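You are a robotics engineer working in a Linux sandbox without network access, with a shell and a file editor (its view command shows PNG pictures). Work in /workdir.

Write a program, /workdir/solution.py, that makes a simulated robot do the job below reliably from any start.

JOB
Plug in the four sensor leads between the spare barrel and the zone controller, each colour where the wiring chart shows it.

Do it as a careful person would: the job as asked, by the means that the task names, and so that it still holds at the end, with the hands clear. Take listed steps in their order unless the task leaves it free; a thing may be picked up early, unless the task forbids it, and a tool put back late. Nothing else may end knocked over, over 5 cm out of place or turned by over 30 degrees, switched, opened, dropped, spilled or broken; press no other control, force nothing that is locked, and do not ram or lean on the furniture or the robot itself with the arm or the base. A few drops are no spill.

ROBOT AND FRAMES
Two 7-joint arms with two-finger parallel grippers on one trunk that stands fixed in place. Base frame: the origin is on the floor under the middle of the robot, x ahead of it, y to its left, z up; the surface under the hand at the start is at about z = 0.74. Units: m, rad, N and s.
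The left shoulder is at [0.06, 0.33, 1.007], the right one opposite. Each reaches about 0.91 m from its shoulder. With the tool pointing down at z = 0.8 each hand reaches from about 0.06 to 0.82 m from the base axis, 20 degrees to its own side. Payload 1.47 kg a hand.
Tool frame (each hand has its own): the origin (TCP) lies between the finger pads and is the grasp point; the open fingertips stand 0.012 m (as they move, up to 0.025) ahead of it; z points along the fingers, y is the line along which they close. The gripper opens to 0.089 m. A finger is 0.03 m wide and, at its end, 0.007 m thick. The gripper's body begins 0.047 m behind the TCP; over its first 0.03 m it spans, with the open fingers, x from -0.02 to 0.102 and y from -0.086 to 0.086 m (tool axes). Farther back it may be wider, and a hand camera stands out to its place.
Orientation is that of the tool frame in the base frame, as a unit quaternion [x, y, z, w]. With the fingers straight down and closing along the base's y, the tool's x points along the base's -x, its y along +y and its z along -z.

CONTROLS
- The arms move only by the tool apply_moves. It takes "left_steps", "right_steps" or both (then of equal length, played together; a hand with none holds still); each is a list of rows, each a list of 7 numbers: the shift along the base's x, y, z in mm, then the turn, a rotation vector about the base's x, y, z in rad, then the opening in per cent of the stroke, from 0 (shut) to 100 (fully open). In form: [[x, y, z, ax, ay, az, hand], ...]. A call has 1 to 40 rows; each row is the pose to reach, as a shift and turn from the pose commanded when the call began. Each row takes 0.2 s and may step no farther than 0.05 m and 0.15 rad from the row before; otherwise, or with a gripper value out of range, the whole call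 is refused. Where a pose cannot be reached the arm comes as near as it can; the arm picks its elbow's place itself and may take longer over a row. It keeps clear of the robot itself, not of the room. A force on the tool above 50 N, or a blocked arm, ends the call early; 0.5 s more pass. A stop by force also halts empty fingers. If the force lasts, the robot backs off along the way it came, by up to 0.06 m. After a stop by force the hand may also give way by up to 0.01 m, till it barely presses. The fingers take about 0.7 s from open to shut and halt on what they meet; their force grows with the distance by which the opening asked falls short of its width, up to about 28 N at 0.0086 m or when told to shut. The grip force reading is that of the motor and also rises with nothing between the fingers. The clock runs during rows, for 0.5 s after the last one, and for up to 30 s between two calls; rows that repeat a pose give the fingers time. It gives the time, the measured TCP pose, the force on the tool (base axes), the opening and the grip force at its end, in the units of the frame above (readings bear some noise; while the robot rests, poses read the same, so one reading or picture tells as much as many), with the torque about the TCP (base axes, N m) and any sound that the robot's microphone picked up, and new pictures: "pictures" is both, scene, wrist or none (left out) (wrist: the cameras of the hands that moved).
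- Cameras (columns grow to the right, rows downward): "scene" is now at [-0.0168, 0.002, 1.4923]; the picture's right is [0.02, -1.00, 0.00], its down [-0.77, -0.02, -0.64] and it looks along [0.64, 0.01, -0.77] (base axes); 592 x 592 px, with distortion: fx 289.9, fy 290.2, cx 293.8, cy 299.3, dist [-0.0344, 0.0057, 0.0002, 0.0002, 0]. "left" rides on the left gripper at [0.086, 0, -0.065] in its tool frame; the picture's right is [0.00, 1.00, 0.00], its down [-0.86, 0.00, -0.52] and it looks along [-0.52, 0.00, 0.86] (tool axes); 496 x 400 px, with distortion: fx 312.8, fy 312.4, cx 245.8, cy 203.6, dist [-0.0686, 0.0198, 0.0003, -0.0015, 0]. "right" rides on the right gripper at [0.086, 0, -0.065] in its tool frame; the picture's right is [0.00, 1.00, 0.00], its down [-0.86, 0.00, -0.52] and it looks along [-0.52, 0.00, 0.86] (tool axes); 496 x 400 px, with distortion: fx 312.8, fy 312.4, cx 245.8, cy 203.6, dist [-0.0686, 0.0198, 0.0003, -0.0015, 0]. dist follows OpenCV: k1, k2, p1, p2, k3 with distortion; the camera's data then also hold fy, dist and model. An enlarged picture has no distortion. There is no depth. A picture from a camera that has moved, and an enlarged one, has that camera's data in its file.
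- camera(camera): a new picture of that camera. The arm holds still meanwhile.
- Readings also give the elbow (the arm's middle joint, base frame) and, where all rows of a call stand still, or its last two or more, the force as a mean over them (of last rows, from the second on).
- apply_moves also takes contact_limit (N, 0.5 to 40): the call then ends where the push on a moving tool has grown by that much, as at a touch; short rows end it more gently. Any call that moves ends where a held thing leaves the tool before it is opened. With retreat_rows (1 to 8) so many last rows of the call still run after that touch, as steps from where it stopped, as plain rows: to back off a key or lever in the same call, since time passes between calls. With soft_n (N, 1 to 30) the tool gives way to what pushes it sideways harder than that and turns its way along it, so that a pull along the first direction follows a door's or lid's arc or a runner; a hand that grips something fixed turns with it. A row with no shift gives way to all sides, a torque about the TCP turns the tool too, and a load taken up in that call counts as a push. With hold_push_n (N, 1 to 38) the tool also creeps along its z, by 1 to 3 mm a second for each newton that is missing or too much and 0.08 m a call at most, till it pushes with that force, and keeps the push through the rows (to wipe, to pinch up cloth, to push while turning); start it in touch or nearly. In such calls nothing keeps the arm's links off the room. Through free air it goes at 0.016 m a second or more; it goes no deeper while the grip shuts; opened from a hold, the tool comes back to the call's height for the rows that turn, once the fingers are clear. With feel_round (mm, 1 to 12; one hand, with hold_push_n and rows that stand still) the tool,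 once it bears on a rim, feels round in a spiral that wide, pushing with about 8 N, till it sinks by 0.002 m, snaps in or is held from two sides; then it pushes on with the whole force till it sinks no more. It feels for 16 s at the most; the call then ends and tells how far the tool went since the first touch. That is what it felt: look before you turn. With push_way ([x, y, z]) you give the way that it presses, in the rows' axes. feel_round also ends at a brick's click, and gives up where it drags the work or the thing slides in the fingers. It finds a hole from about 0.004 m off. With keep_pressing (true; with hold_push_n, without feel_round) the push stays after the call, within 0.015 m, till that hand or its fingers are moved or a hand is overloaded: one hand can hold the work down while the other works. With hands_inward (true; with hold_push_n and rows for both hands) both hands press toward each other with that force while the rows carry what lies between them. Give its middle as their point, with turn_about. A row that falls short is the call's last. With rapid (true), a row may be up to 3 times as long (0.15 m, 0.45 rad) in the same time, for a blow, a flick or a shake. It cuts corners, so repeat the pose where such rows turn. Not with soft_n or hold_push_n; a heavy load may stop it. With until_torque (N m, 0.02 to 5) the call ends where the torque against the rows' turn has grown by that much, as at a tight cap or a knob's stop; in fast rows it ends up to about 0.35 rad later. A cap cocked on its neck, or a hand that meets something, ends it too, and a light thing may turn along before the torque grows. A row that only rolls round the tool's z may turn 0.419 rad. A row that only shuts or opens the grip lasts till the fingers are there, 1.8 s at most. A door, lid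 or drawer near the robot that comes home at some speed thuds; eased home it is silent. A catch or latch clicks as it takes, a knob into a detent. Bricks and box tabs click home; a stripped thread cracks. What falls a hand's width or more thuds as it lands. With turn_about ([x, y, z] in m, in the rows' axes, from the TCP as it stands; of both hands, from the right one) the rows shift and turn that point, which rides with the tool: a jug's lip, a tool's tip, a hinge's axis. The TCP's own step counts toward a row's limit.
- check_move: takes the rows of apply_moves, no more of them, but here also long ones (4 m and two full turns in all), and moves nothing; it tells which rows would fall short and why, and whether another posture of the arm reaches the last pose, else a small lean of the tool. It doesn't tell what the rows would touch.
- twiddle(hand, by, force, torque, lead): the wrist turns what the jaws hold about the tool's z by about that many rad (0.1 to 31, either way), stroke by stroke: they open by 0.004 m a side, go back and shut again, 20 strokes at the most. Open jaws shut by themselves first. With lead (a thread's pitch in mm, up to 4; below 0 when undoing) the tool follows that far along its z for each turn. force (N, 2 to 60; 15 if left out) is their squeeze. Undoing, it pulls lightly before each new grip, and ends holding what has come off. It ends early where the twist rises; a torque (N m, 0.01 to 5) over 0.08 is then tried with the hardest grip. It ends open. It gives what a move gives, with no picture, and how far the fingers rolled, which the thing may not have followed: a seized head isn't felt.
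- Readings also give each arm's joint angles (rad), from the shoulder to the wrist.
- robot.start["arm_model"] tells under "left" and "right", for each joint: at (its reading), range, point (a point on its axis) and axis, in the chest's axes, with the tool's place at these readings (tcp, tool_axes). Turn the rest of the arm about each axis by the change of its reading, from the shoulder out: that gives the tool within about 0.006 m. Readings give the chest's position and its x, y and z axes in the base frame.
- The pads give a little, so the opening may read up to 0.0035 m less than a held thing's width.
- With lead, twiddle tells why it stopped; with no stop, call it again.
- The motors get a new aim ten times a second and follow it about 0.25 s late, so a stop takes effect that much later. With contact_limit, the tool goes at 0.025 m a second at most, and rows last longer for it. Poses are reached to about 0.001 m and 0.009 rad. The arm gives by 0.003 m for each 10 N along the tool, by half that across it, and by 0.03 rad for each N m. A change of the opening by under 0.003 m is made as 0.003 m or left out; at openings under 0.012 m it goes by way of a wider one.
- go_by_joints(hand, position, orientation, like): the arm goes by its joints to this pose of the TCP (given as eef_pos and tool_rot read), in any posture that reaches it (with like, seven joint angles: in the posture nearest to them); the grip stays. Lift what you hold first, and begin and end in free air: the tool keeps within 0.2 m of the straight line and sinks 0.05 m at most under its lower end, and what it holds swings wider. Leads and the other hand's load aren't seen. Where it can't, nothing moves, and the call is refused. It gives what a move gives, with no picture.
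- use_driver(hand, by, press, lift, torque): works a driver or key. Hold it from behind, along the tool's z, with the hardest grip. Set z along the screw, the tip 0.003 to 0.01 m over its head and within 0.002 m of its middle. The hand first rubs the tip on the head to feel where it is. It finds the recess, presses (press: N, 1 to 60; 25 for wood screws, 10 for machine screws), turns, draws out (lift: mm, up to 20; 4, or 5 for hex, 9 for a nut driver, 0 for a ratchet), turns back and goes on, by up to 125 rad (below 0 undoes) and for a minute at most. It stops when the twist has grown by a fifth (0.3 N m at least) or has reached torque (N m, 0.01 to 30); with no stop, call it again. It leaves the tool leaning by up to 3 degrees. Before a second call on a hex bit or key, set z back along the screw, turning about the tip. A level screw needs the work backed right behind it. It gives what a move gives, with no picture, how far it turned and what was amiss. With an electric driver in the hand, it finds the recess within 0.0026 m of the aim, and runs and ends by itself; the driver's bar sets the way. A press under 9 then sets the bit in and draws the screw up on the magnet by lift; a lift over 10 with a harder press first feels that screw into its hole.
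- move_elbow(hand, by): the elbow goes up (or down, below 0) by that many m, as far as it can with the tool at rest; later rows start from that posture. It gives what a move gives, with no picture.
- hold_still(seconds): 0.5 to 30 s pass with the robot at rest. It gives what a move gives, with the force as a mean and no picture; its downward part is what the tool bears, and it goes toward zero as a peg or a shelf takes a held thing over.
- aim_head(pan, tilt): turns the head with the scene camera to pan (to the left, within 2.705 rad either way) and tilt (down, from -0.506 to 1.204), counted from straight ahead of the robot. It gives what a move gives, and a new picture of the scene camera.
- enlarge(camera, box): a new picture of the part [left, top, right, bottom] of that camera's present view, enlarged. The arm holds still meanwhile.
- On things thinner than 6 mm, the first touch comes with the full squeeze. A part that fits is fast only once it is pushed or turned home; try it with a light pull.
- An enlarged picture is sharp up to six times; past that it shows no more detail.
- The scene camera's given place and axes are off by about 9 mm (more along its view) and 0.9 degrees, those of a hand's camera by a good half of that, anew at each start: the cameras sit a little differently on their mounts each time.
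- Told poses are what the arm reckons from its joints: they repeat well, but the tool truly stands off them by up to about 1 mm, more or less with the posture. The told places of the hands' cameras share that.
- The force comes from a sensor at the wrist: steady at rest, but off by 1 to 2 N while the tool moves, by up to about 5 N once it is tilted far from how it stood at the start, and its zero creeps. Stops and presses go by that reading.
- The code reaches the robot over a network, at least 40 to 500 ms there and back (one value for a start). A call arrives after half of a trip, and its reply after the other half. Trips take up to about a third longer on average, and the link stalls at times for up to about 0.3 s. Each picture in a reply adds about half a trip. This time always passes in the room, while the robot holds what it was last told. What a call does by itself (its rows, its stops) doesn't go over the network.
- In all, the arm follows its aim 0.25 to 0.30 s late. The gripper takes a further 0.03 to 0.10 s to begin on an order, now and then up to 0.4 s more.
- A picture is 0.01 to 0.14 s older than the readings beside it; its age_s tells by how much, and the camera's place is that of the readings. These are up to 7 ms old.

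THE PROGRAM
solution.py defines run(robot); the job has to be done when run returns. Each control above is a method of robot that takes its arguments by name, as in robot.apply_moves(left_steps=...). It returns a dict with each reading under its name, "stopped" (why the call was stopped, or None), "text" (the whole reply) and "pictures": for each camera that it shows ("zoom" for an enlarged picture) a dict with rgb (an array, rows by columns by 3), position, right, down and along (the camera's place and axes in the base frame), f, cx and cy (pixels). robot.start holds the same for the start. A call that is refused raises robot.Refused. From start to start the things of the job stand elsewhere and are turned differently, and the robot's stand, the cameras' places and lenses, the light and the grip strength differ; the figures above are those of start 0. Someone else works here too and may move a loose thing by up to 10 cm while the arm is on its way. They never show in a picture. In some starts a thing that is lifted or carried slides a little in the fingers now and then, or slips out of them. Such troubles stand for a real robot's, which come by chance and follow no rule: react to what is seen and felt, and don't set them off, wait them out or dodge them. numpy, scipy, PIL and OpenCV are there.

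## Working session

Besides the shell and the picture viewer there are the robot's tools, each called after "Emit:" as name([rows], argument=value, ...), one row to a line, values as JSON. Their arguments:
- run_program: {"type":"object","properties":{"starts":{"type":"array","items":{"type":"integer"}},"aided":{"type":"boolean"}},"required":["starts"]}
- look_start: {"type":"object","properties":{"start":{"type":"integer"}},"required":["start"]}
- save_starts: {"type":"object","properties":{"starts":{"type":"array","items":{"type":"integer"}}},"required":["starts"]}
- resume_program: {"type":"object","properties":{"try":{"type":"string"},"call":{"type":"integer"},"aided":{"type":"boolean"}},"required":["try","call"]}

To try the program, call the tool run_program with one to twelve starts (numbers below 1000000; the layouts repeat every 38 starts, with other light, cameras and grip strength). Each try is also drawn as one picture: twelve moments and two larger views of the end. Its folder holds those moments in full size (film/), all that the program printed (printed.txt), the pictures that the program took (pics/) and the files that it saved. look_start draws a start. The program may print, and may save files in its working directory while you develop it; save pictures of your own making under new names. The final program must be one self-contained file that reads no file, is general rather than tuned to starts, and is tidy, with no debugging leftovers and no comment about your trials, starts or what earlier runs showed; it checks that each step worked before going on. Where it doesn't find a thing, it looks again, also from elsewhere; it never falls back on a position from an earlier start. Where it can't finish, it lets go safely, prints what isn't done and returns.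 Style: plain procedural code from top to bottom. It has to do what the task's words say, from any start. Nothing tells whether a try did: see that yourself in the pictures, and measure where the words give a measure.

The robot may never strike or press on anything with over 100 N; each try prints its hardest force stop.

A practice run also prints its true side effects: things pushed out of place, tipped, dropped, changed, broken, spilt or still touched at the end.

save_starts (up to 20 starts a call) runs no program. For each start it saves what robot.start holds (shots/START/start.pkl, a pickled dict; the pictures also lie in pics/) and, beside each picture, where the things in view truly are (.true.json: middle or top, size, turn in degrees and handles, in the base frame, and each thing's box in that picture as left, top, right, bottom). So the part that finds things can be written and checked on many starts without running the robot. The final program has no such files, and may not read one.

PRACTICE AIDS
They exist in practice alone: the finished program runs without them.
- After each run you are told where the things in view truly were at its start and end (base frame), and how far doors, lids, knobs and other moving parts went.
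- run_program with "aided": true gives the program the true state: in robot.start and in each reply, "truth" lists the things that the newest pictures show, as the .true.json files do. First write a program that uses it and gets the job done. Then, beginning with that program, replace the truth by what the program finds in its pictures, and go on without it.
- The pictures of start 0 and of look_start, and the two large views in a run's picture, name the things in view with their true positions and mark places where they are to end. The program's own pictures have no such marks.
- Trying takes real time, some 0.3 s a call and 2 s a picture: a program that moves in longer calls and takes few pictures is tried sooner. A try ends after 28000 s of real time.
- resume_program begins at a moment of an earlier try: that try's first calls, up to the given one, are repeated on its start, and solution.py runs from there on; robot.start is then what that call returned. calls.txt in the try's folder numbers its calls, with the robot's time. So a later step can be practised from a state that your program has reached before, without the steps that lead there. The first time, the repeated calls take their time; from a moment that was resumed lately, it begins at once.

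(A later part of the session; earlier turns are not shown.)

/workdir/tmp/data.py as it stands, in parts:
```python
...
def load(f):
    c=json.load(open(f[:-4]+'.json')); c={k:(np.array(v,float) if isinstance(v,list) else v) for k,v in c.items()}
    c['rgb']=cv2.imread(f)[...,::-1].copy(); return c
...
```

Emit:
run_program(starts=[170,121,137,129,131,154,134,136,149,118,114,138], aided=false)

```text
start 170: the program ran to its end; ended at 899 s after 361 calls; force stops 0; side effects: none; picture: runs/039_start170/film.png
truly, at the start (base frame, m): red sensor lead middle [0.371, 0.193, 0.743]; red sensor plug middle [0.319, 0.053, 0.746], turned 109.0 degrees; red sensor plug middle [0.362, 0.043, 0.746], turned 165.0 degrees; yellow sensor lead middle [0.406, -0.295, 0.743]; yellow sensor plug middle [0.32, -0.173, 0.746], turned -157.0 degrees; yellow sensor plug middle [0.36, -0.154, 0.746], turned -158.0 degrees; green sensor lead middle [0.53, 0.171, 0.743]; green sensor plug middle [0.464, 0.037, 0.746], turned 150.0 degrees; green sensor plug middle [0.507, 0.024, 0.746], turned 4.0 degrees; white sensor lead middle [0.531, -0.306, 0.743]; white sensor plug middle [0.503, -0.174, 0.746], turned -160.0 degrees; white sensor plug middle [0.542, -0.155, 0.746], turned 31.0 degrees; red scrap tray middle [0.375, -0.482, 0.755], turned -90.0 degrees
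truly, at the end (base frame, m): red sensor lead middle [0.477, 0.039, 0.763]; red sensor plug middle [0.548, 0.242, 0.802], turned -91.0 degrees; red sensor plug middle [0.548, -0.168, 0.778], turned -93.0 degrees; yellow sensor lead middle [0.433, 0.03, 0.771]; yellow sensor plug middle [0.548, -0.11, 0.778], turned -90.0 degrees; yellow sensor plug middle [0.548, 0.176, 0.802], turned 73.0 degrees; green sensor lead middle [0.477, -0.089, 0.763]; green sensor plug middle [0.548, 0.11, 0.802], turned -102.0 degrees; green sensor plug middle [0.548, -0.284, 0.778], turned 86.0 degrees; white sensor lead middle [0.434, -0.068, 0.768]; white sensor plug middle [0.548, -0.226, 0.778], turned 87.0 degrees; white sensor plug middle [0.548, 0.044, 0.802], turned 89.0 degrees; red scrap tray middle [0.375, -0.482, 0.755], turned -90.0 degrees; brass die middle [0.41, -0.667, 0.848], turned -90.0 degrees; knurled die nut middle [0.41, -0.667, 0.811], turned -90.0 degrees; red tape gun middle [0.439, 0.612, 0.769], turned 5.0 degrees
8 gR gL (look) (take) gR gL gC x rC yC wL wC 897.8

start 121: the program ran to its end; ended at 884 s after 370 calls; force stops 0; side effects: none; picture: runs/039_start121/film.png
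truly, at the start (base frame, m): red sensor lead middle [0.252, 0.191, 0.743]; red sensor plug middle [0.262, 0.042, 0.746], turned 133.0 degrees; red sensor plug middle [0.305, 0.051, 0.746], turned -170.0 degrees; yellow sensor lead middle [0.322, -0.219, 0.744]; yellow sensor plug middle [0.271, -0.079, 0.746], turned -172.0 degrees; yellow sensor plug middle [0.313, -0.071, 0.746], turned -172.0 degrees; green sensor lead middle [0.503, 0.027, 0.743]; green sensor plug middle [0.454, -0.1, 0.746], turned 59.0 degrees; green sensor plug middle [0.49, -0.125, 0.746], turned 115.0 degrees; white sensor lead middle [0.337, -0.308, 0.743]; white sensor plug middle [0.355, -0.164, 0.747], turned -178.0 degrees; white sensor plug middle [0.399, -0.169, 0.746], turned -9.0 degrees; red scrap tray middle [0.325, -0.532, 0.755], turned -90.0 degrees
truly, at the end (base frame, m): red sensor lead middle [0.427, -0.009, 0.761]; red sensor plug middle [0.498, 0.192, 0.802], turned -91.0 degrees; red sensor plug middle [0.498, -0.217, 0.778], turned -94.0 degrees; yellow sensor lead middle [0.393, -0.018, 0.76]; yellow sensor plug middle [0.498, -0.16, 0.778], turned -86.0 degrees; yellow sensor plug middle [0.498, 0.126, 0.802], turned 69.0 degrees; green sensor lead middle [0.43, -0.14, 0.768]; green sensor plug middle [0.498, 0.06, 0.802], turned 99.0 degrees; green sensor plug middle [0.498, -0.333, 0.778], turned 91.0 degrees; white sensor lead middle [0.419, -0.136, 0.759]; white sensor plug middle [0.498, -0.276, 0.778], turned -87.0 degrees; white sensor plug middle [0.498, -0.006, 0.802], turned 89.0 degrees; red scrap tray middle [0.325, -0.532, 0.755], turned -90.0 degrees; red tape gun middle [0.389, 0.562, 0.769], turned 5.0 degrees; brass die middle [0.36, -0.717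, 0.848], turned -90.0 degrees; knurled die nut middle [0.36, -0.717, 0.811], turned -90.0 degrees
8 wL wL wC gR gR gL gC rC yC 883.1

start 137: the program ran to its end; ended at 400 s after 178 calls; force stops 0; side effects: none; picture: runs/039_start137/film.png
truly, at the start (base frame, m): red sensor lead middle [0.218, 0.145, 0.743]; red sensor plug middle [0.24, -0.003, 0.747], turned -165.0 degrees; red sensor plug middle [0.282, 0.01, 0.747], turned -165.0 degrees; yellow sensor lead middle [0.287, -0.364, 0.743]; yellow sensor plug middle [0.266, -0.214, 0.746], turned 174.0 degrees; yellow sensor plug middle [0.309, -0.22, 0.746], turned 0.0 degrees; green sensor lead middle [0.409, 0.111, 0.743]; green sensor plug middle [0.334, -0.018, 0.746], turned 146.0 degrees; green sensor plug middle [0.375, -0.034, 0.746], turned -1.0 degrees; white sensor lead middle [0.357, -0.334, 0.743]; white sensor plug middle [0.383, -0.19, 0.746], turned -14.0 degrees; white sensor plug middle [0.425, -0.2, 0.746], turned 153.0 degrees; red scrap tray middle [0.325, -0.549, 0.755], turned -80.0 degrees; empty spool middle [0.798, -0.368, 0.963], turned 93.0 degrees
truly, at the end (base frame, m): red sensor lead middle [0.218, 0.145, 0.743]; red sensor plug middle [0.24, -0.003, 0.747], turned -165.0 degrees; red sensor plug middle [0.282, 0.01, 0.747], turned -165.0 degrees; yellow sensor lead middle [0.289, -0.363, 0.743]; yellow sensor plug middle [0.266, -0.214, 0.747], turned 10.0 degrees; yellow sensor plug middle [0.31, -0.217, 0.747], turned 0.0 degrees; green sensor lead middle [0.395, 0.115, 0.743]; green sensor plug middle [0.333, -0.018, 0.746], turned 151.0 degrees; green sensor plug middle [0.374, -0.034, 0.747], turned 138.0 degrees; white sensor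 lead middle [0.357, -0.335, 0.743]; white sensor plug middle [0.383, -0.19, 0.747], turned -9.0 degrees; white sensor plug middle [0.425, -0.2, 0.747], turned 152.0 degrees; red scrap tray middle [0.325, -0.549, 0.755], turned -80.0 degrees; red tape gun middle [0.389, 0.562, 0.769], turned 5.0 degrees; brass die middle [0.36, -0.717, 0.848], turned -90.0 degrees; knurled die nut middle [0.36, -0.717, 0.811], turned -90.0 degrees
Not done: the red lead isn't plugged into socket 1 of the barrel.
Not done: the red lead isn't plugged into socket B of the controller.
Not done: the yellow lead isn't plugged into socket 2 of the barrel.
Not done: the yellow lead isn't plugged into socket A of the controller.
Not done: the green lead isn't plugged into socket 3 of the barrel.
Not done: the green lead isn't plugged into socket D of the controller.
Not done: the white lead isn't plugged into socket 4 of the barrel.
Not done: the white lead isn't plugged into socket C of the controller.
0 wL (hover) (look) (take) gC (reh) (reh) (reh) (reh) (hover) (look) (take) yL (hover) (look) (take) yC (reh) (reh) (reh) (reh) (hover) (look) (take) yL (hover) (look) (take) yL (hover) (look) (take) yC (hover) (look) (take) wL (hover) (look) (take) yL (hover) (look) (take) yL (hover) (look) (take) yC (reh) (reh) (reh) (reh) (hover) (look) (take) yL (hover) (look) (take) yC (hover) (look) (take) yL (hover) (look) (take) yL (hover) (look) (take) yC (hover) (look) (take) yL 399.0

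start 129: the program ran to its end; ended at 785 s after 333 calls; force stops 0; side effects: none; picture: runs/039_start129/film.png
truly, at the start (base frame, m): red sensor lead middle [0.367, 0.229, 0.743]; red sensor plug middle [0.302, 0.094, 0.746], turned 104.0 degrees; red sensor plug middle [0.344, 0.081, 0.746], turned 159.0 degrees; yellow sensor lead middle [0.418, -0.276, 0.743]; yellow sensor plug middle [0.327, -0.157, 0.746], turned -155.0 degrees; yellow sensor plug middle [0.366, -0.136, 0.746], turned -156.0 degrees; green sensor lead middle [0.478, 0.236, 0.743]; green sensor plug middle [0.467, 0.087, 0.746], turned 172.0 degrees; green sensor plug middle [0.511, 0.09, 0.746], turned 26.0 degrees; white sensor lead middle [0.473, -0.045, 0.744]; white sensor plug middle [0.517, -0.009, 0.746], turned 30.0 degrees; white sensor plug middle [0.557, 0.013, 0.746], turned -157.0 degrees; red scrap tray middle [0.375, -0.432, 0.755], turned -90.0 degrees; empty spool middle [0.848, -0.268, 0.963], turned 93.0 degrees
truly, at the end (base frame, m): red sensor lead middle [0.479, 0.09, 0.764]; red sensor plug middle [0.548, 0.292, 0.802], turned -90.0 degrees; red sensor plug middle [0.548, -0.117, 0.778], turned -92.0 degrees; yellow sensor lead middle [0.447, 0.076, 0.767]; yellow sensor plug middle [0.548, -0.06, 0.778], turned -89.0 degrees; yellow sensor plug middle [0.548, 0.226, 0.802], turned -84.0 degrees; green sensor lead middle [0.479, -0.035, 0.759]; green sensor plug middle [0.548, 0.16, 0.802], turned -94.0 degrees; green sensor plug middle [0.548, -0.234, 0.778], turned 91.0 degrees; white sensor lead middle [0.437, -0.007, 0.763]; white sensor plug middle [0.548, -0.176, 0.778], turned -86.0 degrees; white sensor plug middle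 [0.548, 0.095, 0.802], turned 89.0 degrees; brass die middle [0.41, -0.617, 0.848], turned -90.0 degrees; knurled die nut middle [0.41, -0.617, 0.811], turned -90.0 degrees; red scrap tray middle [0.375, -0.432, 0.755], turned -90.0 degrees; red tape gun middle [0.439, 0.662, 0.769], turned 5.0 degrees
8 rC gL gC yC x wL wC 784.1

start 131: the program ran to its end; ended at 746 s after 324 calls; force stops 0; side effects: none; picture: runs/039_start131/film.png
truly, at the start (base frame, m): red sensor lead middle [0.329, 0.261, 0.743]; red sensor plug middle [0.257, 0.127, 0.746], turned 120.0 degrees; red sensor plug middle [0.299, 0.117, 0.747], turned 169.0 degrees; yellow sensor lead middle [0.27, -0.261, 0.743]; yellow sensor plug middle [0.23, -0.116, 0.747], turned -114.0 degrees; yellow sensor plug middle [0.275, -0.112, 0.747], turned -110.0 degrees; green sensor lead middle [0.335, 0.269, 0.745]; green sensor plug middle [0.376, 0.126, 0.746], turned -155.0 degrees; green sensor plug middle [0.415, 0.143, 0.746], turned -160.0 degrees; white sensor lead middle [0.302, -0.089, 0.743]; white sensor plug middle [0.359, 0.048, 0.746], turned -18.0 degrees; white sensor plug middle [0.397, 0.025, 0.746], turned 26.0 degrees; empty spool middle [0.798, -0.268, 0.963], turned 93.0 degrees; red scrap tray middle [0.325, -0.432, 0.755], turned -90.0 degrees
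truly, at the end (base frame, m): red sensor lead middle [0.424, 0.087, 0.763]; red sensor plug middle [0.498, 0.292, 0.802], turned -91.0 degrees; red sensor plug middle [0.498, -0.118, 0.778], turned -92.0 degrees; yellow sensor lead middle [0.39, 0.08, 0.763]; yellow sensor plug middle [0.498, -0.06, 0.778], turned -89.0 degrees; yellow sensor plug middle [0.498, 0.226, 0.802], turned -83.0 degrees; green sensor lead middle [0.427, -0.033, 0.767]; green sensor plug middle [0.498, 0.16, 0.802], turned -92.0 degrees; green sensor plug middle [0.498, -0.234, 0.778], turned 90.0 degrees; white sensor lead middle [0.399, -0.044, 0.763]; white sensor plug middle [0.498, -0.176, 0.778], turned -89.0 degrees; white sensor plug middle [0.498, 0.094, 0.802], turned 83.0 degrees; brass die middle [0.36, -0.617, 0.848], turned -90.0 degrees; knurled die nut middle [0.36, -0.617, 0.811], turned -90.0 degrees; red scrap tray middle [0.325, -0.432, 0.755], turned -90.0 degrees; red tape gun middle [0.389, 0.662, 0.769], turned 5.0 degrees
8 gL wL wC gC rC yC 745.5

start 154: the program ran to its end; ended at 928 s after 401 calls; force stops 0; side effects: none; picture: runs/039_start154/film.png
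truly, at the start (base frame, m): red sensor lead middle [0.465, 0.255, 0.744]; red sensor plug middle [0.381, 0.132, 0.746], turned 156.0 degrees; red sensor plug middle [0.421, 0.112, 0.746], turned 148.0 degrees; yellow sensor lead middle [0.413, -0.303, 0.743]; yellow sensor plug middle [0.375, -0.158, 0.746], turned -177.0 degrees; yellow sensor plug middle [0.419, -0.154, 0.746], turned -178.0 degrees; green sensor lead middle [0.463, 0.161, 0.743]; green sensor plug middle [0.439, 0.011, 0.746], turned 166.0 degrees; green sensor plug middle [0.483, 0.016, 0.746], turned 3.0 degrees; white sensor lead middle [0.513, -0.319, 0.743]; white sensor plug middle [0.492, -0.198, 0.746], turned -153.0 degrees; white sensor plug middle [0.528, -0.173, 0.746], turned 49.0 degrees; red scrap tray middle [0.425, -0.482, 0.755], turned -90.0 degrees
truly, at the end (base frame, m): red sensor lead middle [0.524, 0.038, 0.764]; red sensor plug middle [0.598, 0.242, 0.802], turned -95.0 degrees; red sensor plug middle [0.598, -0.167, 0.778], turned 93.0 degrees; yellow sensor lead middle [0.497, 0.04, 0.762]; yellow sensor plug middle [0.598, -0.11, 0.778], turned -84.0 degrees; yellow sensor plug middle [0.598, 0.176, 0.802], turned 90.0 degrees; green sensor lead middle [0.526, -0.08, 0.771]; green sensor plug middle [0.598, 0.11, 0.802], turned -89.0 degrees; green sensor plug middle [0.598, -0.283, 0.778], turned -94.0 degrees; white sensor lead middle [0.511, -0.068, 0.761]; white sensor plug middle [0.598, -0.226, 0.778], turned -84.0 degrees; white sensor plug middle [0.598, 0.044, 0.802], turned 88.0 degrees; red scrap tray middle [0.425, -0.484, 0.755], turned -91.0 degrees; brass die middle [0.46, -0.667, 0.848], turned -90.0 degrees; knurled die nut middle [0.46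, -0.667, 0.811], turned -90.0 degrees; red tape gun middle [0.489, 0.612, 0.769], turned 5.0 degrees
8 gL gL gL (take) gL gC rC yC wL wC 927.3

start 134: the program ran to its end; ended at 1007 s after 476 calls; force stops 0; side effects: none; picture: runs/039_start134/film.png
truly, at the start (base frame, m): red sensor lead middle [0.289, 0.172, 0.743]; red sensor plug middle [0.331, 0.028, 0.746], turned -178.0 degrees; red sensor plug middle [0.37, 0.047, 0.746], turned -158.0 degrees; yellow sensor lead middle [0.305, -0.282, 0.743]; yellow sensor plug middle [0.302, -0.133, 0.746], turned 169.0 degrees; yellow sensor plug middle [0.346, -0.139, 0.746], turned 168.0 degrees; green sensor lead middle [0.519, 0.135, 0.743]; green sensor plug middle [0.462, 0.002, 0.746], turned 131.0 degrees; green sensor plug middle [0.502, -0.016, 0.746], turned 57.0 degrees; white sensor lead middle [0.517, -0.366, 0.743]; white sensor plug middle [0.461, -0.236, 0.746], turned -159.0 degrees; white sensor plug middle [0.5, -0.215, 0.746], turned 39.0 degrees; red scrap tray middle [0.375, -0.532, 0.755], turned -90.0 degrees
truly, at the end (base frame, m): red sensor lead middle [0.484, -0.009, 0.763]; red sensor plug middle [0.548, 0.192, 0.802], turned -90.0 degrees; red sensor plug middle [0.548, -0.217, 0.778], turned -96.0 degrees; yellow sensor lead middle [0.44, -0.012, 0.764]; yellow sensor plug middle [0.548, -0.16, 0.778], turned -89.0 degrees; yellow sensor plug middle [0.548, 0.126, 0.802], turned 82.0 degrees; green sensor lead middle [0.482, -0.126, 0.764]; green sensor plug middle [0.548, -0.333, 0.778], turned 89.0 degrees; green sensor plug middle [0.548, 0.06, 0.802], turned 89.0 degrees; white sensor lead middle [0.436, -0.132, 0.761]; white sensor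 plug middle [0.548, -0.276, 0.778], turned -91.0 degrees; white sensor plug middle [0.548, -0.006, 0.802], turned 83.0 degrees; red scrap tray middle [0.375, -0.532, 0.755], turned -90.0 degrees; red tape gun middle [0.439, 0.562, 0.769], turned 5.0 degrees; brass die middle [0.41, -0.717, 0.848], turned -90.0 degrees; knurled die nut middle [0.41, -0.717, 0.811], turned -90.0 degrees
8 gL rC gL (low) (take) gL (low) (take) gL gR gL (low) (take) gL (low) (take) gR gL (low) (take) gL gC x yC wL wC 1006.7

start 136: the program ran to its end; ended at 890 s after 354 calls; force stops 0; side effects: none; picture: runs/039_start136/film.png
truly, at the start (base frame, m): red sensor lead middle [0.524, 0.29, 0.743]; red sensor plug middle [0.483, 0.147, 0.746], turned 104.0 degrees; red sensor plug middle [0.527, 0.141, 0.746], turned 171.0 degrees; yellow sensor lead middle [0.463, -0.201, 0.743]; yellow sensor plug middle [0.375, -0.081, 0.746], turned -155.0 degrees; yellow sensor plug middle [0.413, -0.06, 0.746], turned -156.0 degrees; green sensor lead middle [0.559, 0.128, 0.743]; green sensor plug middle [0.599, -0.015, 0.746], turned -169.0 degrees; green sensor plug middle [0.639, 0.003, 0.746], turned 169.0 degrees; white sensor lead middle [0.544, -0.325, 0.743]; white sensor plug middle [0.548, -0.179, 0.746], turned 162.0 degrees; white sensor plug middle [0.592, -0.185, 0.746], turned 31.0 degrees
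truly, at the end (base frame, m): red sensor lead middle [0.579, 0.039, 0.761]; red sensor plug middle [0.648, 0.242, 0.802], turned -91.0 degrees; red sensor plug middle [0.648, -0.167, 0.778], turned -95.0 degrees; yellow sensor lead middle [0.534, 0.027, 0.768]; yellow sensor plug middle [0.648, -0.11, 0.778], turned -89.0 degrees; yellow sensor plug middle [0.648, 0.177, 0.802], turned -80.0 degrees; green sensor lead middle [0.562, -0.079, 0.767]; green sensor plug middle [0.648, 0.11, 0.802], turned -91.0 degrees; green sensor plug middle [0.648, -0.283, 0.778], turned -92.0 degrees; white sensor lead middle [0.554, -0.09, 0.762]; white sensor plug middle [0.648, -0.226, 0.778], turned -85.0 degrees; white sensor plug middle [0.648, 0.045, 0.802], turned 89.0 degrees; red scrap tray middle [0.474, -0.485, 0.755], turned -92.0 degrees; brass die middle [0.51, -0.666, 0.848], turned -90.0 degrees; knurled die nut middle [0.51, -0.666, 0.811], turned -90.0 degrees; red tape gun middle [0.539, 0.612, 0.769], turned 5.0 degrees
8 wL wC rL rC gL gC yC 889.0

start 149: the program ran to its end; ended at 715 s after 333 calls; force stops 0; side effects: none; picture: runs/039_start149/film.png
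truly, at the start (base frame, m): red sensor lead middle [0.268, 0.212, 0.742]; red sensor plug middle [0.302, 0.066, 0.746], turned -159.0 degrees; red sensor plug middle [0.343, 0.083, 0.746], turned -159.0 degrees; yellow sensor lead middle [0.355, -0.274, 0.743]; yellow sensor plug middle [0.331, -0.128, 0.746], turned -5.0 degrees; yellow sensor plug middle [0.375, -0.125, 0.746], turned 4.0 degrees; green sensor lead middle [0.503, 0.201, 0.743]; green sensor plug middle [0.476, 0.055, 0.746], turned 166.0 degrees; green sensor plug middle [0.52, 0.053, 0.746], turned 19.0 degrees; white sensor lead middle [0.399, -0.283, 0.745]; white sensor plug middle [0.462, -0.147, 0.746], turned 149.0 degrees; white sensor plug middle [0.498, -0.172, 0.746], turned 147.0 degrees; red scrap tray middle [0.375, -0.482, 0.755], turned -90.0 degrees
truly, at the end (base frame, m): red sensor lead middle [0.469, 0.038, 0.762]; red sensor plug middle [0.548, 0.242, 0.802], turned -91.0 degrees; red sensor plug middle [0.548, -0.168, 0.778], turned -91.0 degrees; yellow sensor lead middle [0.433, 0.026, 0.769]; yellow sensor plug middle [0.548, -0.11, 0.778], turned -89.0 degrees; yellow sensor plug middle [0.548, 0.176, 0.802], turned -24.0 degrees; green sensor lead middle [0.463, -0.083, 0.765]; green sensor plug middle [0.548, 0.11, 0.802], turned -93.0 degrees; green sensor plug middle [0.548, -0.284, 0.778], turned 90.0 degrees; white sensor lead middle [0.46, -0.094, 0.76]; white sensor plug middle [0.548, -0.226, 0.778], turned -85.0 degrees; white sensor plug middle [0.548, 0.045, 0.802], turned 88.0 degrees; red scrap tray middle [0.375, -0.482, 0.755], turned -90.0 degrees; brass die middle [0.41, -0.667, 0.848], turned -90.0 degrees; knurled die nut middle [0.41, -0.667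, 0.811], turned -90.0 degrees; red tape gun middle [0.439, 0.612, 0.769], turned 5.0 degrees
8 wL wC gL gC x rC yC 714.5

start 118: the program ran to its end; ended at 795 s after 336 calls; force stops 0; side effects: none; picture: runs/039_start118/film.png
truly, at the start (base frame, m): red sensor lead middle [0.507, 0.225, 0.744]; red sensor plug middle [0.424, 0.099, 0.746], turned -21.0 degrees; red sensor plug middle [0.465, 0.083, 0.747], turned -171.0 degrees; yellow sensor lead middle [0.456, -0.248, 0.743]; yellow sensor plug middle [0.386, -0.116, 0.746], turned -164.0 degrees; yellow sensor plug middle [0.428, -0.101, 0.746], turned -165.0 degrees; green sensor lead middle [0.5, 0.215, 0.744]; green sensor plug middle [0.566, 0.082, 0.746], turned -146.0 degrees; green sensor plug middle [0.602, 0.107, 0.746], turned -146.0 degrees; white sensor lead middle [0.573, -0.213, 0.743]; white sensor plug middle [0.525, -0.072, 0.746], turned 180.0 degrees; white sensor plug middle [0.568, -0.064, 0.746], turned 27.0 degrees
truly, at the end (base frame, m): red sensor lead middle [0.583, 0.085, 0.776]; red sensor plug middle [0.648, 0.292, 0.802], turned 88.0 degrees; red sensor plug middle [0.648, -0.117, 0.778], turned 89.0 degrees; yellow sensor lead middle [0.538, 0.082, 0.768]; yellow sensor plug middle [0.648, -0.06, 0.778], turned -89.0 degrees; yellow sensor plug middle [0.648, 0.226, 0.802], turned 80.0 degrees; green sensor lead middle [0.576, -0.035, 0.761]; green sensor plug middle [0.648, 0.16, 0.802], turned -96.0 degrees; green sensor plug middle [0.648, -0.234, 0.778], turned 91.0 degrees; white sensor lead middle [0.54, -0.042, 0.761]; white sensor plug middle [0.648, -0.176, 0.777], turned -76.0 degrees; white sensor plug middle [0.648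, 0.094, 0.802], turned -47.0 degrees; brass die middle [0.51, -0.617, 0.848], turned -90.0 degrees; red scrap tray middle [0.475, -0.432, 0.755], turned -90.0 degrees; knurled die nut middle [0.51, -0.617, 0.811], turned -90.0 degrees; red tape gun middle [0.539, 0.662, 0.769], turned 5.0 degrees
8 gL gC rC yC wL wC 793.7

start 114: the program ran to its end; ended at 798 s after 361 calls; force stops 0; side effects: none; picture: runs/039_start114/film.png
truly, at the start (base frame, m): red sensor lead middle [0.45, 0.225, 0.743]; red sensor plug middle [0.425, 0.077, 0.746], turned 120.0 degrees; red sensor plug middle [0.469, 0.076, 0.746], turned 176.0 degrees; yellow sensor lead middle [0.433, -0.174, 0.743]; yellow sensor plug middle [0.428, -0.025, 0.746], turned 169.0 degrees; yellow sensor plug middle [0.472, -0.03, 0.746], turned 168.0 degrees; green sensor lead middle [0.64, 0.283, 0.743]; green sensor plug middle [0.594, 0.149, 0.746], turned 117.0 degrees; green sensor plug middle [0.635, 0.131, 0.746], turned 68.0 degrees; white sensor lead middle [0.569, -0.123, 0.743]; white sensor plug middle [0.512, 0.015, 0.746], turned -177.0 degrees; white sensor plug middle [0.555, 0.026, 0.746], turned 30.0 degrees
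truly, at the end (base frame, m): red sensor lead middle [0.581, 0.091, 0.763]; red sensor plug middle [0.648, 0.292, 0.802], turned -90.0 degrees; red sensor plug middle [0.648, -0.117, 0.778], turned -92.0 degrees; yellow sensor lead middle [0.562, 0.091, 0.762]; yellow sensor plug middle [0.648, -0.06, 0.778], turned -89.0 degrees; yellow sensor plug middle [0.648, 0.227, 0.802], turned -84.0 degrees; green sensor lead middle [0.552, -0.038, 0.768]; green sensor plug middle [0.648, 0.161, 0.802], turned -90.0 degrees; green sensor plug middle [0.648, -0.233, 0.778], turned 91.0 degrees; white sensor lead middle [0.551, -0.035, 0.76]; white sensor plug middle [0.648, -0.176, 0.778], turned -89.0 degrees; white sensor plug middle [0.648, 0.095, 0.802], turned 82.0 degrees; brass die middle [0.51, -0.616, 0.848], turned -90.0 degrees; red scrap tray middle [0.475, -0.431, 0.755], turned -90.0 degrees; knurled die nut middle [0.51, -0.616, 0.811], turned -90.0 degrees; red tape gun middle [0.539, 0.662, 0.769], turned 5.0 degrees
8 rC yC wL gR gL wC gL gC 798.1

start 138: the program ran to its end; ended at 684 s after 323 calls; force stops 0; side effects: none; picture: runs/039_start138/film.png
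truly, at the start (base frame, m): red sensor lead middle [0.329, 0.262, 0.743]; red sensor plug middle [0.267, 0.127, 0.746], turned 151.0 degrees; red sensor plug middle [0.298, 0.116, 0.747], turned 174.0 degrees; yellow sensor lead middle [0.33, -0.235, 0.743]; yellow sensor plug middle [0.276, -0.096, 0.746], turned -170.0 degrees; yellow sensor plug middle [0.319, -0.086, 0.746], turned -169.0 degrees; green sensor lead middle [0.403, 0.118, 0.743]; green sensor plug middle [0.475, -0.013, 0.746], turned 156.0 degrees; green sensor plug middle [0.51, 0.014, 0.746], turned 90.0 degrees; white sensor lead middle [0.297, -0.15, 0.747]; white sensor plug middle [0.341, -0.013, 0.746], turned 143.0 degrees; white sensor plug middle [0.382, -0.029, 0.746], turned 5.0 degrees; empty spool middle [0.798, -0.268, 0.963], turned 93.0 degrees; red scrap tray middle [0.325, -0.432, 0.755], turned -90.0 degrees
truly, at the end (base frame, m): red sensor lead middle [0.428, 0.088, 0.761]; red sensor plug middle [0.498, 0.292, 0.802], turned -91.0 degrees; red sensor plug middle [0.498, -0.117, 0.778], turned -92.0 degrees; yellow sensor lead middle [0.388, 0.078, 0.764]; yellow sensor plug middle [0.498, -0.059, 0.778], turned -90.0 degrees; yellow sensor plug middle [0.498, 0.226, 0.802], turned -82.0 degrees; green sensor lead middle [0.41, -0.035, 0.77]; green sensor plug middle [0.498, 0.16, 0.802], turned -90.0 degrees; green sensor plug middle [0.498, -0.233, 0.778], turned -96.0 degrees; white sensor lead middle [0.403, -0.028, 0.761]; white sensor plug middle [0.498, -0.176, 0.778], turned -89.0 degrees; white sensor plug middle [0.498, 0.095, 0.802], turned 85.0 degrees; brass die middle [0.36, -0.617, 0.848], turned -90.0 degrees; knurled die nut middle [0.36, -0.617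, 0.811], turned -90.0 degrees; red scrap tray middle [0.325, -0.432, 0.755], turned -90.0 degrees; red tape gun middle [0.389, 0.662, 0.769], turned 5.0 degrees
8 wL wC rC gL gC yC 684.1
```

```bash
cd /workdir; head -40 runs/039_start137/log.txt | cut -c1-330
```

```text
0 call 18 wL 2.13 right (0.345 -0.424 -113) (0.333 -0.059 1) (0.375 -0.394 -173)
    19 r  [0.3322, -0.4348, 0.9047] -82 -2 -0 o 0.0228  right hand out of reach, approached as far as the arm can: row 13 (row 13: joint 2, 7 at its end (1 is at the shoulder); short by 0.009 m and 0.07 rad)
  FAILED hover
  FAILED look_closely
  FAILED take
    23 by joints right []
1 call 25 gC 2.36 left(0.335 -0.003 250) right(0.375 -0.019 -109) (0.245 0.057 250)
    33 l  [0.3366, -0.0031, 0.7674] -106 -6 0 o 0.0128 
  FAILED rehearse
  FAILED rehearse
  FAILED rehearse
  FAILED rehearse
  FAILED hover
  FAILED look_closely
  FAILED take
2 call 49 yL 2.36 right (0.308 -0.406 -103) (0.283 -0.330 1) (0.413 -0.016 -23)
    50 r  [0.3059, -0.4195, 0.8918] -81 -1 -0 o 0.0228  right hand out of reach, approached as far as the arm can: row 13 (row 13: joint 2, 7 at its end (1 is at the shoulder); short by 0.017 m and 0.14 rad)
  FAILED hover
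  FAILED look_closely
  FAILED take
    54 by joints right []
3 call 56 yC 2.55 left(0.304 -0.233 87) right(0.261 -0.228 -273) (0.454 -0.188 87)
    63 l  [0.3083, -0.23, 0.7675] 84 -6 0 o 0.0128 
  FAILED rehearse
  FAILED rehearse
  FAILED rehearse
  FAILED rehearse
  FAILED hover
  FAILED look_closely
  FAILED take
4 call 78 yL 2.63 right (0.303 -0.455 -119) (0.280 -0.043 1) (0.288 -0.380 -179)
    79 r  [0.3013, -0.4569, 0.9006] -89 -2 -0 o 0.0228  right hand out of reach, approached as far as the arm can: row 13 (row 13: joint 2, 7 at its end (1 is at the shoulder); short by 0.004 m and 0.035 rad)
  FAILED hover
  FAILED look_closely
  FAILED take
    83 by joints right []
5 call 85 yL 2.83 right (0.311 -0.384 -88) (0.272 -0.339 1) (0.431 -0.039 -28)
    86 r  [0.31, -0.3963, 0.8801] -75 -1 -0 o 0.0228  right hand out of reach, approached as far as the arm can: row 12 (row 12: joint 2, 7 at its end (1 is at the shoulder); short by 0.016 m and 0.105 rad)
  FAILED hover
  FAILED look_closely
```

```bash
cd /workdir; python - <<'EOF'
import pickle,glob,numpy as np
np.set_printoptions(precision=2,suppress=True,linewidth=200)
R=[];
for f in sorted(glob.glob('runs/03[3589]_*/state0.pkl')):
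    S=pickle.load(open(f,'rb'))
    if 'parked' in S: R.append((f.split('/')[1],S['parked']['left'],S['parked']['right']))
for n,l,r in R: print(n,int(n.split('start')[1])%38,l,r)
EOF
cat tmp/kin.py | head -40
```

```text
033_start56 18 [ 0.73 -1.23 -0.66  2.41 -0.67  1.72 -2.86] [ 0.89 -1.35 -0.68  2.4  -0.75  1.84 -2.74]
033_start57 19 [ 0.72 -1.22 -0.66  2.41 -0.66  1.72 -2.86] [ 0.72 -1.23 -0.66  2.42 -0.67  1.72 -2.86]
033_start58 20 [ 0.69 -1.21 -0.66  2.42 -0.65  1.7  -2.88] [ 0.93 -1.38 -0.68  2.39 -0.77  1.87 -2.71]
033_start59 21 [ 0.71 -1.22 -0.66  2.42 -0.66  1.71 -2.87] [ 0.62 -1.16 -0.64  2.43 -0.61  1.65 -2.94]
033_start61 23 [ 0.72 -1.22 -0.66  2.42 -0.67  1.71 -2.87] [ 0.9  -1.36 -0.67  2.4  -0.76  1.84 -2.73]
033_start62 24 [ 0.73 -1.23 -0.66  2.41 -0.67  1.72 -2.85] [ 0.76 -1.26 -0.67  2.41 -0.69  1.75 -2.83]
033_start63 25 [ 0.84 -1.32 -0.67  2.4  -0.73  1.8  -2.77] [ 0.7  -1.22 -0.66  2.42 -0.66  1.7  -2.88]
033_start64 26 [ 0.71 -1.22 -0.66  2.42 -0.66  1.71 -2.86] [ 0.85 -1.32 -0.68  2.4  -0.74  1.81 -2.76]
033_start68 30 [ 0.71 -1.22 -0.66  2.42 -0.66  1.71 -2.87] [ 0.77 -1.26 -0.67  2.41 -0.69  1.75 -2.83]
033_start70 32 [ 0.7  -1.22 -0.66  2.42 -0.66  1.7  -2.88] [ 0.76 -1.25 -0.67  2.41 -0.69  1.74 -2.83]
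033_start71 33 [ 0.7  -1.22 -0.66  2.42 -0.66  1.7  -2.88] [ 0.99 -1.42 -0.67  2.39 -0.8   1.92 -2.67]
033_start73 35 [ 0.7  -1.22 -0.66  2.42 -0.66  1.7  -2.88] [ 0.88 -1.34 -0.67  2.4  -0.75  1.83 -2.75]
035_start38 0 [ 0.84 -1.31 -0.67  2.4  -0.73  1.8  -2.78] [ 0.76 -1.26 -0.67  2.41 -0.69  1.74 -2.83]
035_start43 5 [ 0.76 -1.26 -0.67  2.41 -0.69  1.74 -2.83] [ 0.7  -1.22 -0.66  2.42 -0.66  1.7  -2.88]
035_start45 7 [ 0.45 -1.06 -0.58  2.44 -0.51  1.56 -3.06] [ 0.86 -1.33 -0.67  2.4  -0.74  1.82 -2.75]
035_start49 11 [ 0.73 -1.23 -0.66  2.41 -0.67  1.72 -2.85] [ 0.77 -1.26 -0.67  2.41 -0.69  1.75 -2.82]
035_start55 17 [ 0.76 -1.26 -0.67  2.41 -0.69  1.74 -2.84] [ 0.73 -1.24 -0.66  2.42 -0.67  1.72 -2.85]
035_start60 22 [ 0.71 -1.22 -0.66  2.42 -0.66  1.71 -2.87] [ 0.88 -1.34 -0.68  2.4  -0.75  1.83 -2.75]
035_start66 28 [ 0.72 -1.22 -0.66  2.42 -0.66  1.71 -2.86] [ 0.89 -1.35 -0.67  2.4  -0.75  1.84 -2.74]
035_start67 29 [ 1.02 -1.45 -0.67  2.38 -0.81  1.95 -2.64] [ 0.71 -1.22 -0.66  2.42 -0.66  1.71 -2.87]
035_start74 36 [ 0.71 -1.22 -0.66  2.42 -0.66  1.71 -2.87] [ 0.78 -1.28 -0.67  2.41 -0.7   1.76 -2.81]
035_start75 37 [ 0.73 -1.24 -0.67  2.41 -0.67  1.72 -2.86] [ 0.98 -1.42 -0.67  2.38 -0.79  1.92 -2.67]
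035_start78 2 [ 0.7  -1.22 -0.66  2.42 -0.66  1.71 -2.87] [ 0.86 -1.33 -0.68  2.4  -0.74  1.81 -2.76]
035_start94 18 [ 0.7  -1.22 -0.66  2.42 -0.66  1.71 -2.87] [ 0.81 -1.3  -0.67  2.41 -0.72  1.78 -2.8 ]
038_start111 35 [ 0.74 -1.24 -0.66  2.41 -0.68  1.72 -2.85] [ 0.85 -1.32 -0.67  2.4  -0.74  1.81 -2.76]
038_start116 2 [ 0.72 -1.23 -0.66  2.42 -0.67  1.71 -2.87] [ 0.88 -1.35 -0.68  2.4  -0.75  1.83 -2.75]
038_start132 18 [ 0.72 -1.23 -0.66  2.42 -0.67  1.72 -2.87] [ 0.87 -1.34 -0.68  2.4  -0.75  1.82 -2.75]
038_start54 16 [ 0.71 -1.22 -0.66  2.42 -0.66  1.71 -2.87] [ 0.73 -1.24 -0.66  2.42 -0.67  1.72 -2.85]
038_start72 34 [ 0.71 -1.22 -0.66  2.42 -0.66  1.71 -2.88] [ 0.81 -1.3  -0.67  2.4  -0.72  1.78 -2.79]
038_start82 6 [ 0.71 -1.22 -0.66  2.42 -0.66  1.71 -2.87] [ 0.7  -1.21 -0.66  2.42 -0.65  1.7  -2.88]
038_start83 7 [ 0.71 -1.22 -0.66  2.42 -0.66  1.71 -2.87] [ 0.95 -1.4  -0.68  2.39 -0.78  1.89 -2.7 ]
038_start91 15 [ 0.73 -1.24 -0.67  2.42 -0.67  1.72 -2.85] [ 0.85 -1.33 -0.67  2.4  -0.73  1.81 -2.77]
038_start93 17 [ 0.71 -1.22 -0.66  2.42 -0.67  1.71 -2.87] [ 0.85 -1.32 -0.67  2.4  -0.73  1.81 -2.77]
038_start96 20 [ 0.72 -1.23 -0.66  2.42 -0.67  1.72 -2.86] [ 0.89 -1.35 -0.67  2.4  -0.75  1.84 -2.74]
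038_start98 22 [ 0.7  -1.22 -0.65  2.42 -0.66  1.7  -2.88] [ 0.74 -1.25 -0.67  2.42 -0.68  1.73 -2.84]
038_start99 23 [ 0.72 -1.23 -0.66  2.42 -0.67  1.72 -2.86] [ 0.93 -1.37 -0.67  2.39 -0.77  1.87 -2.71]
039_start114 0 [ 0.72 -1.23 -0.66  2.42 -0.67  1.72 -2.86] [ 0.71 -1.22 -0.66  2.42 -0.66  1.71 -2.87]
039_start118 4 [ 0.71 -1.22 -0.66  2.42 -0.66  1.71 -2.86] [ 0.72 -1.22 -0.66  2.42 -0.66  1.71 -2.87]
039_start121 7 [ 0.71 -1.22 -0.66  2.42 -0.66  1.71 -2.88] [ 0.9  -1.35 -0.67  2.4  -0.76  1.84 -2.73]
039_start129 15 [ 0.72 -1.23 -0.66  2.42 -0.67  1.71 -2.86] [ 0.85 -1.33 -0.67  2.4  -0.74  1.81 -2.76]
039_start131 17 [ 0.72 -1.22 -0.66  2.42 -0.67  1.71 -2.86] [ 0.86 -1.32 -0.67  2.4  -0.74  1.81 -2.76]
039_start134 20 [ 0.7  -1.22 -0.66  2.42 -0.66  1.7  -2.88] [ 0.87 -1.33 -0.68  2.4  -0.74  1.82 -2.76]
039_start136 22 [ 0.76 -1.25 -0.67  2.41 -0.69  1.74 -2.83] [ 0.74 -1.25 -0.66  2.42 -0.68  1.73 -2.85]
039_start137 23 [ 0.72 -1.23 -0.66  2.42 -0.67  1.72 -2.86] [-1.11 -0.88  0.37  2.46  0.36  1.46  2.25]
039_start138 24 [ 0.72 -1.22 -0.66  2.42 -0.66  1.71 -2.87] [ 0.85 -1.33 -0.67  2.4  -0.74  1.81 -2.76]
039_start149 35 [ 0.57 -1.13 -0.63  2.44 -0.58  1.62 -2.97] [ 0.86 -1.33 -0.68  2.4  -0.74  1.82 -2.76]
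039_start154 2 [ 0.75 -1.25 -0.67  2.41 -0.68  1.74 -2.84] [ 0.87 -1.33 -0.68  2.4  -0.74  1.82 -2.75]
039_start170 18 [ 0.71 -1.22 -0.66  2.42 -0.66  1.71 -2.87] [ 0.87 -1.33 -0.68  2.4  -0.74  1.83 -2.75]
import pickle, numpy as np
from scipy.spatial.transform import Rotation as Rot
from scipy.optimize import least_squares
S=pickle.load(open('/workdir/shots/0/start.pkl','rb'))
AM=S['arm_model']; CH=np.array(S['chest position'])
def fk(h,q):
    m=AM[h]; R=np.eye(3); t=np.zeros(3); pts=[]
    for i in range(7):
        a=np.array(m['axis'][i]); a=a/np.linalg.norm(a); p=np.array(m['point'][i])
        pts.append(R@p+t+CH)
        Ri=Rot.from_rotvec(a*(q[i]-m['at'][i])).as_matrix()
        t=t+R@(p-Ri@p); R=R@Ri
    return R@np.array(m['tcp'])+t+CH, R@np.array(m['tool_axes']).T, pts
def Rt(yaw): return (Rot.from_euler('z',yaw)*Rot.from_quat([0,1,0,0])).as_matrix()
def ik(h,p,R,q0):
    rg=np.array(AM[h]['range'])
    def f(q):
        P,RR,_=fk(h,q); return np.r_[P-p,0.2*Rot.from_matrix(RR@R.T).as_rotvec(),0.0005*(q-q0)]
    r=least_squares(f,np.clip(q0,rg[:,0]+.02,rg[:,1]-.02),bounds=(rg[:,0]+.01,rg[:,1]-.01))
    return r.x,np.linalg.norm(r.fun[:6])
if __name__=='__main__':
    for h in ('left','right'):
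        q=np.array(AM[h]['at']); P,R,pts=fk(h,q); print(h,P,np.round(pts,3))
        print([round(np.linalg.norm(np.array(pts[i+1])-pts[i]),4) for i in range(6)])
        sy=0.33 if h=='left' else -0.33
        for r in np.arange(0.66,0.76,0.01):
            print(round(r,2),[round(ik(h,np.array([0.06+r*np.cos(.5),sy-np.sign(sy)*r*np.sin(.5),z]),Rt(np.sign(sy)*0.5),q)[1],4) for z in (0.765,0.8,0.86,0.92)])
    print(fk('left',[2.485,-0.798,-2.101,1.751,-0.782,1.068,-2.48])[0],fk('right',[1.201,0.445,-0.593,2.068,0.368,0.731,-2.768])[0])
```

Emit:
save_starts(starts=[137,200,201,202,203,204,205,206,207,208,209,210,211,212,213,214,215,216,217,218])

```text
shots/137: start.pkl, pics/000_scene.true.json, pics/000_right.true.json, pics/000_left.true.json
shots/200: start.pkl, pics/000_scene.true.json, pics/000_right.true.json, pics/000_left.true.json
shots/201: start.pkl, pics/000_scene.true.json, pics/000_right.true.json, pics/000_left.true.json
shots/202: start.pkl, pics/000_scene.true.json, pics/000_right.true.json, pics/000_left.true.json
shots/203: start.pkl, pics/000_scene.true.json, pics/000_right.true.json, pics/000_left.true.json
shots/204: start.pkl, pics/000_scene.true.json, pics/000_right.true.json, pics/000_left.true.json
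shots/205: start.pkl, pics/000_scene.true.json, pics/000_right.true.json, pics/000_left.true.json
shots/206: start.pkl, pics/000_scene.true.json, pics/000_right.true.json, pics/000_left.true.json
shots/207: start.pkl, pics/000_scene.true.json, pics/000_right.true.json, pics/000_left.true.json
shots/208: start.pkl, pics/000_scene.true.json, pics/000_right.true.json, pics/000_left.true.json
shots/209: start.pkl, pics/000_scene.true.json, pics/000_right.true.json, pics/000_left.true.json
shots/210: start.pkl, pics/000_scene.true.json, pics/000_right.true.json, pics/000_left.true.json
shots/211: start.pkl, pics/000_scene.true.json, pics/000_right.true.json, pics/000_left.true.json
shots/212: start.pkl, pics/000_scene.true.json, pics/000_right.true.json, pics/000_left.true.json
shots/213: start.pkl, pics/000_scene.true.json, pics/000_right.true.json, pics/000_left.true.json
shots/214: start.pkl, pics/000_scene.true.json, pics/000_right.true.json, pics/000_left.true.json
shots/215: start.pkl, pics/000_scene.true.json, pics/000_right.true.json, pics/000_left.true.json
shots/216: start.pkl, pics/000_scene.true.json, pics/000_right.true.json, pics/000_left.true.json
shots/217: start.pkl, pics/000_scene.true.json, pics/000_right.true.json, pics/000_left.true.json
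shots/218: start.pkl, pics/000_scene.true.json, pics/000_right.true.json, pics/000_left.true.json
```

```bash
cd /workdir; python - <<'EOF'
import pickle,glob,numpy as np
np.set_printoptions(precision=2,suppress=True,linewidth=200)
for f in sorted(glob.glob('shots/*/start.pkl'),key=lambda f:int(f.split('/')[1])):
    S=pickle.load(open(f,'rb')); n=int(f.split('/')[1])
    l,r=np.array(S['left_joint angles']),np.array(S['right_joint angles'])
    odd=l[6]>-1.8 or r[6]>-1.8 or l[0]<0.3 or r[0]<0.3
    if odd or n in(0,1,2,200,201): print(n,n%38,np.array(S['left_eef_pos']),l,np.array(S['right_eef_pos']),r,np.array(S['right_tool_rot']),np.array(S['left_tool_rot']),'ODD'*odd)
print(len(glob.glob('shots/*/start.pkl')))
print(np.array(S['arm_model']['right']['range']))
EOF
head -20 runs/039_start137/calls.txt | tr '\n' ';'
```

```text
1 2.2 s apply_moves;2 4.5 s apply_moves;3 6.0 s aim_head;4 12.0 s apply_moves;5 12.3 s camera;6 15.8 s apply_moves;7 16.2 s camera;8 19.4 s apply_moves;9 21.7 s apply_moves;10 25.5 s apply_moves;11 25.9 s camera;12 29.4 s apply_moves;13 29.8 s camera;14 32.6 s apply_moves;15 34.5 s apply_moves;16 34.8 s enlarge;17 35.5 s enlarge;18 36.0 s enlarge;19 43.3 s apply_moves;20 45.5 s apply_moves;Traceback (most recent call last):
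  File "<stdin>", line 7, in <module>
TypeError: can't multiply sequence by non-int of type 'numpy.bool'
```

```bash
cd /workdir; cat > tmp/t_post.py <<'EOF'
import pickle,glob,numpy as np
np.set_printoptions(precision=2,suppress=True,linewidth=200)
P=[]
for f in sorted(glob.glob('/workdir/shots/*/start.pkl'),key=lambda f:int(f.split('/')[3])):
    S=pickle.load(open(f,'rb')); n=int(f.split('/')[3])
    l,r=np.array(S['left_joint angles']),np.array(S['right_joint angles'])
    odd=bool(l[6]>-1.8 or r[6]>-1.8 or l[0]<0.3 or r[0]<0.3)
    P.append(np.r_[S['left_eef_pos'],S['right_eef_pos'],l,r,S['left_tool_rot'],S['right_tool_rot']])
    if odd or n in(0,1,2,200,201): print(n,n%38,np.array(S['left_eef_pos']),l,np.array(S['right_eef_pos']),r,'ODD'*odd)
P=np.array(P); print(len(P)); print(P.min(0)); print(P.max(0))
print(np.array(S['arm_model']['right']['range']).T)
EOF
python tmp/t_post.py
```

```text
0 0 [0.35 0.17 1.15] [ 1.19 -0.53 -0.47  1.94 -0.23  1.68 -2.39] [ 0.37 -0.12  1.11] [ 0.97 -0.36 -0.31  1.98 -0.11  1.5  -2.45] 
1 1 [0.37 0.13 1.13] [ 0.71 -0.34 -0.1   1.93 -0.04  1.56 -2.53] [ 0.42 -0.2   1.08] [ 1.42 -0.52 -0.81  2.01 -0.36  1.51 -2.44] 
2 2 [0.38 0.1  1.08] [ 0.89 -0.31 -0.23  2.04 -0.07  1.41 -2.46] [ 0.39 -0.24  1.08] [ 1.33 -0.69 -0.74  2.12 -0.45  1.57 -2.43] 
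21 21 [0.37 0.27 1.1 ] [ 0.67 -0.57 -0.34  2.14 -0.18  1.55 -2.76] [ 0.5  -0.08  1.1 ] [ 0.11  0.13  0.45  1.51 -0.06  1.52 -2.58] ODD
33 33 [0.39 0.07 1.11] [ 0.61 -0.19  0.06  1.84  0.01  1.5  -2.47] [ 0.47 -0.33  1.06] [-1.16 -0.47  0.94  2.02  0.38  1.42  2.81] ODD
37 37 [0.38 0.08 1.16] [ 0.63 -0.18  0.03  1.68  0.01  1.64 -2.48] [ 0.41 -0.35  1.07] [-1.07 -0.67  0.73  2.16  0.43  1.52  2.66] ODD
137 23 [0.38 0.09 1.11] [ 0.67 -0.24 -0.02  1.89 -0.01  1.5  -2.49] [ 0.41 -0.34  1.08] [-1.14 -0.69  0.76  2.11  0.46  1.58  2.63] ODD
200 10 [0.37 0.13 1.09] [ 0.94 -0.39 -0.29  2.05 -0.11  1.47 -2.46] [ 0.41 -0.21  1.05] [ 1.4  -0.57 -0.81  2.12 -0.41  1.45 -2.42] 
201 11 [0.37 0.13 1.14] [ 0.92 -0.34 -0.26  1.87 -0.09  1.6  -2.47] [ 0.33 -0.21  1.14] [ 1.12 -0.67 -0.43  2.05 -0.27  1.71 -2.4 ] 
58
[ 0.32  0.02  1.05  0.33 -0.35  1.05  0.61 -0.78 -0.84  1.68 -0.52  1.33 -2.76 -1.16 -0.88 -1.01  1.51 -0.62  1.35 -2.67 -0.    1.   -0.   -0.   -0.    1.   -0.   -0.  ]
[ 0.45  0.3   1.16  0.5  -0.07  1.16  1.49 -0.1   0.09  2.19  0.02  1.69 -2.32  1.72  0.13  0.94  2.23  0.46  1.78  2.81  0.    1.    0.    0.    0.    1.    0.    0.  ]
[[-3.05 -2.02 -3.05 -0.05 -3.05 -1.66 -3.05]
 [ 3.05  2.06  3.05  3.16  3.05  3.11  3.05]]
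```

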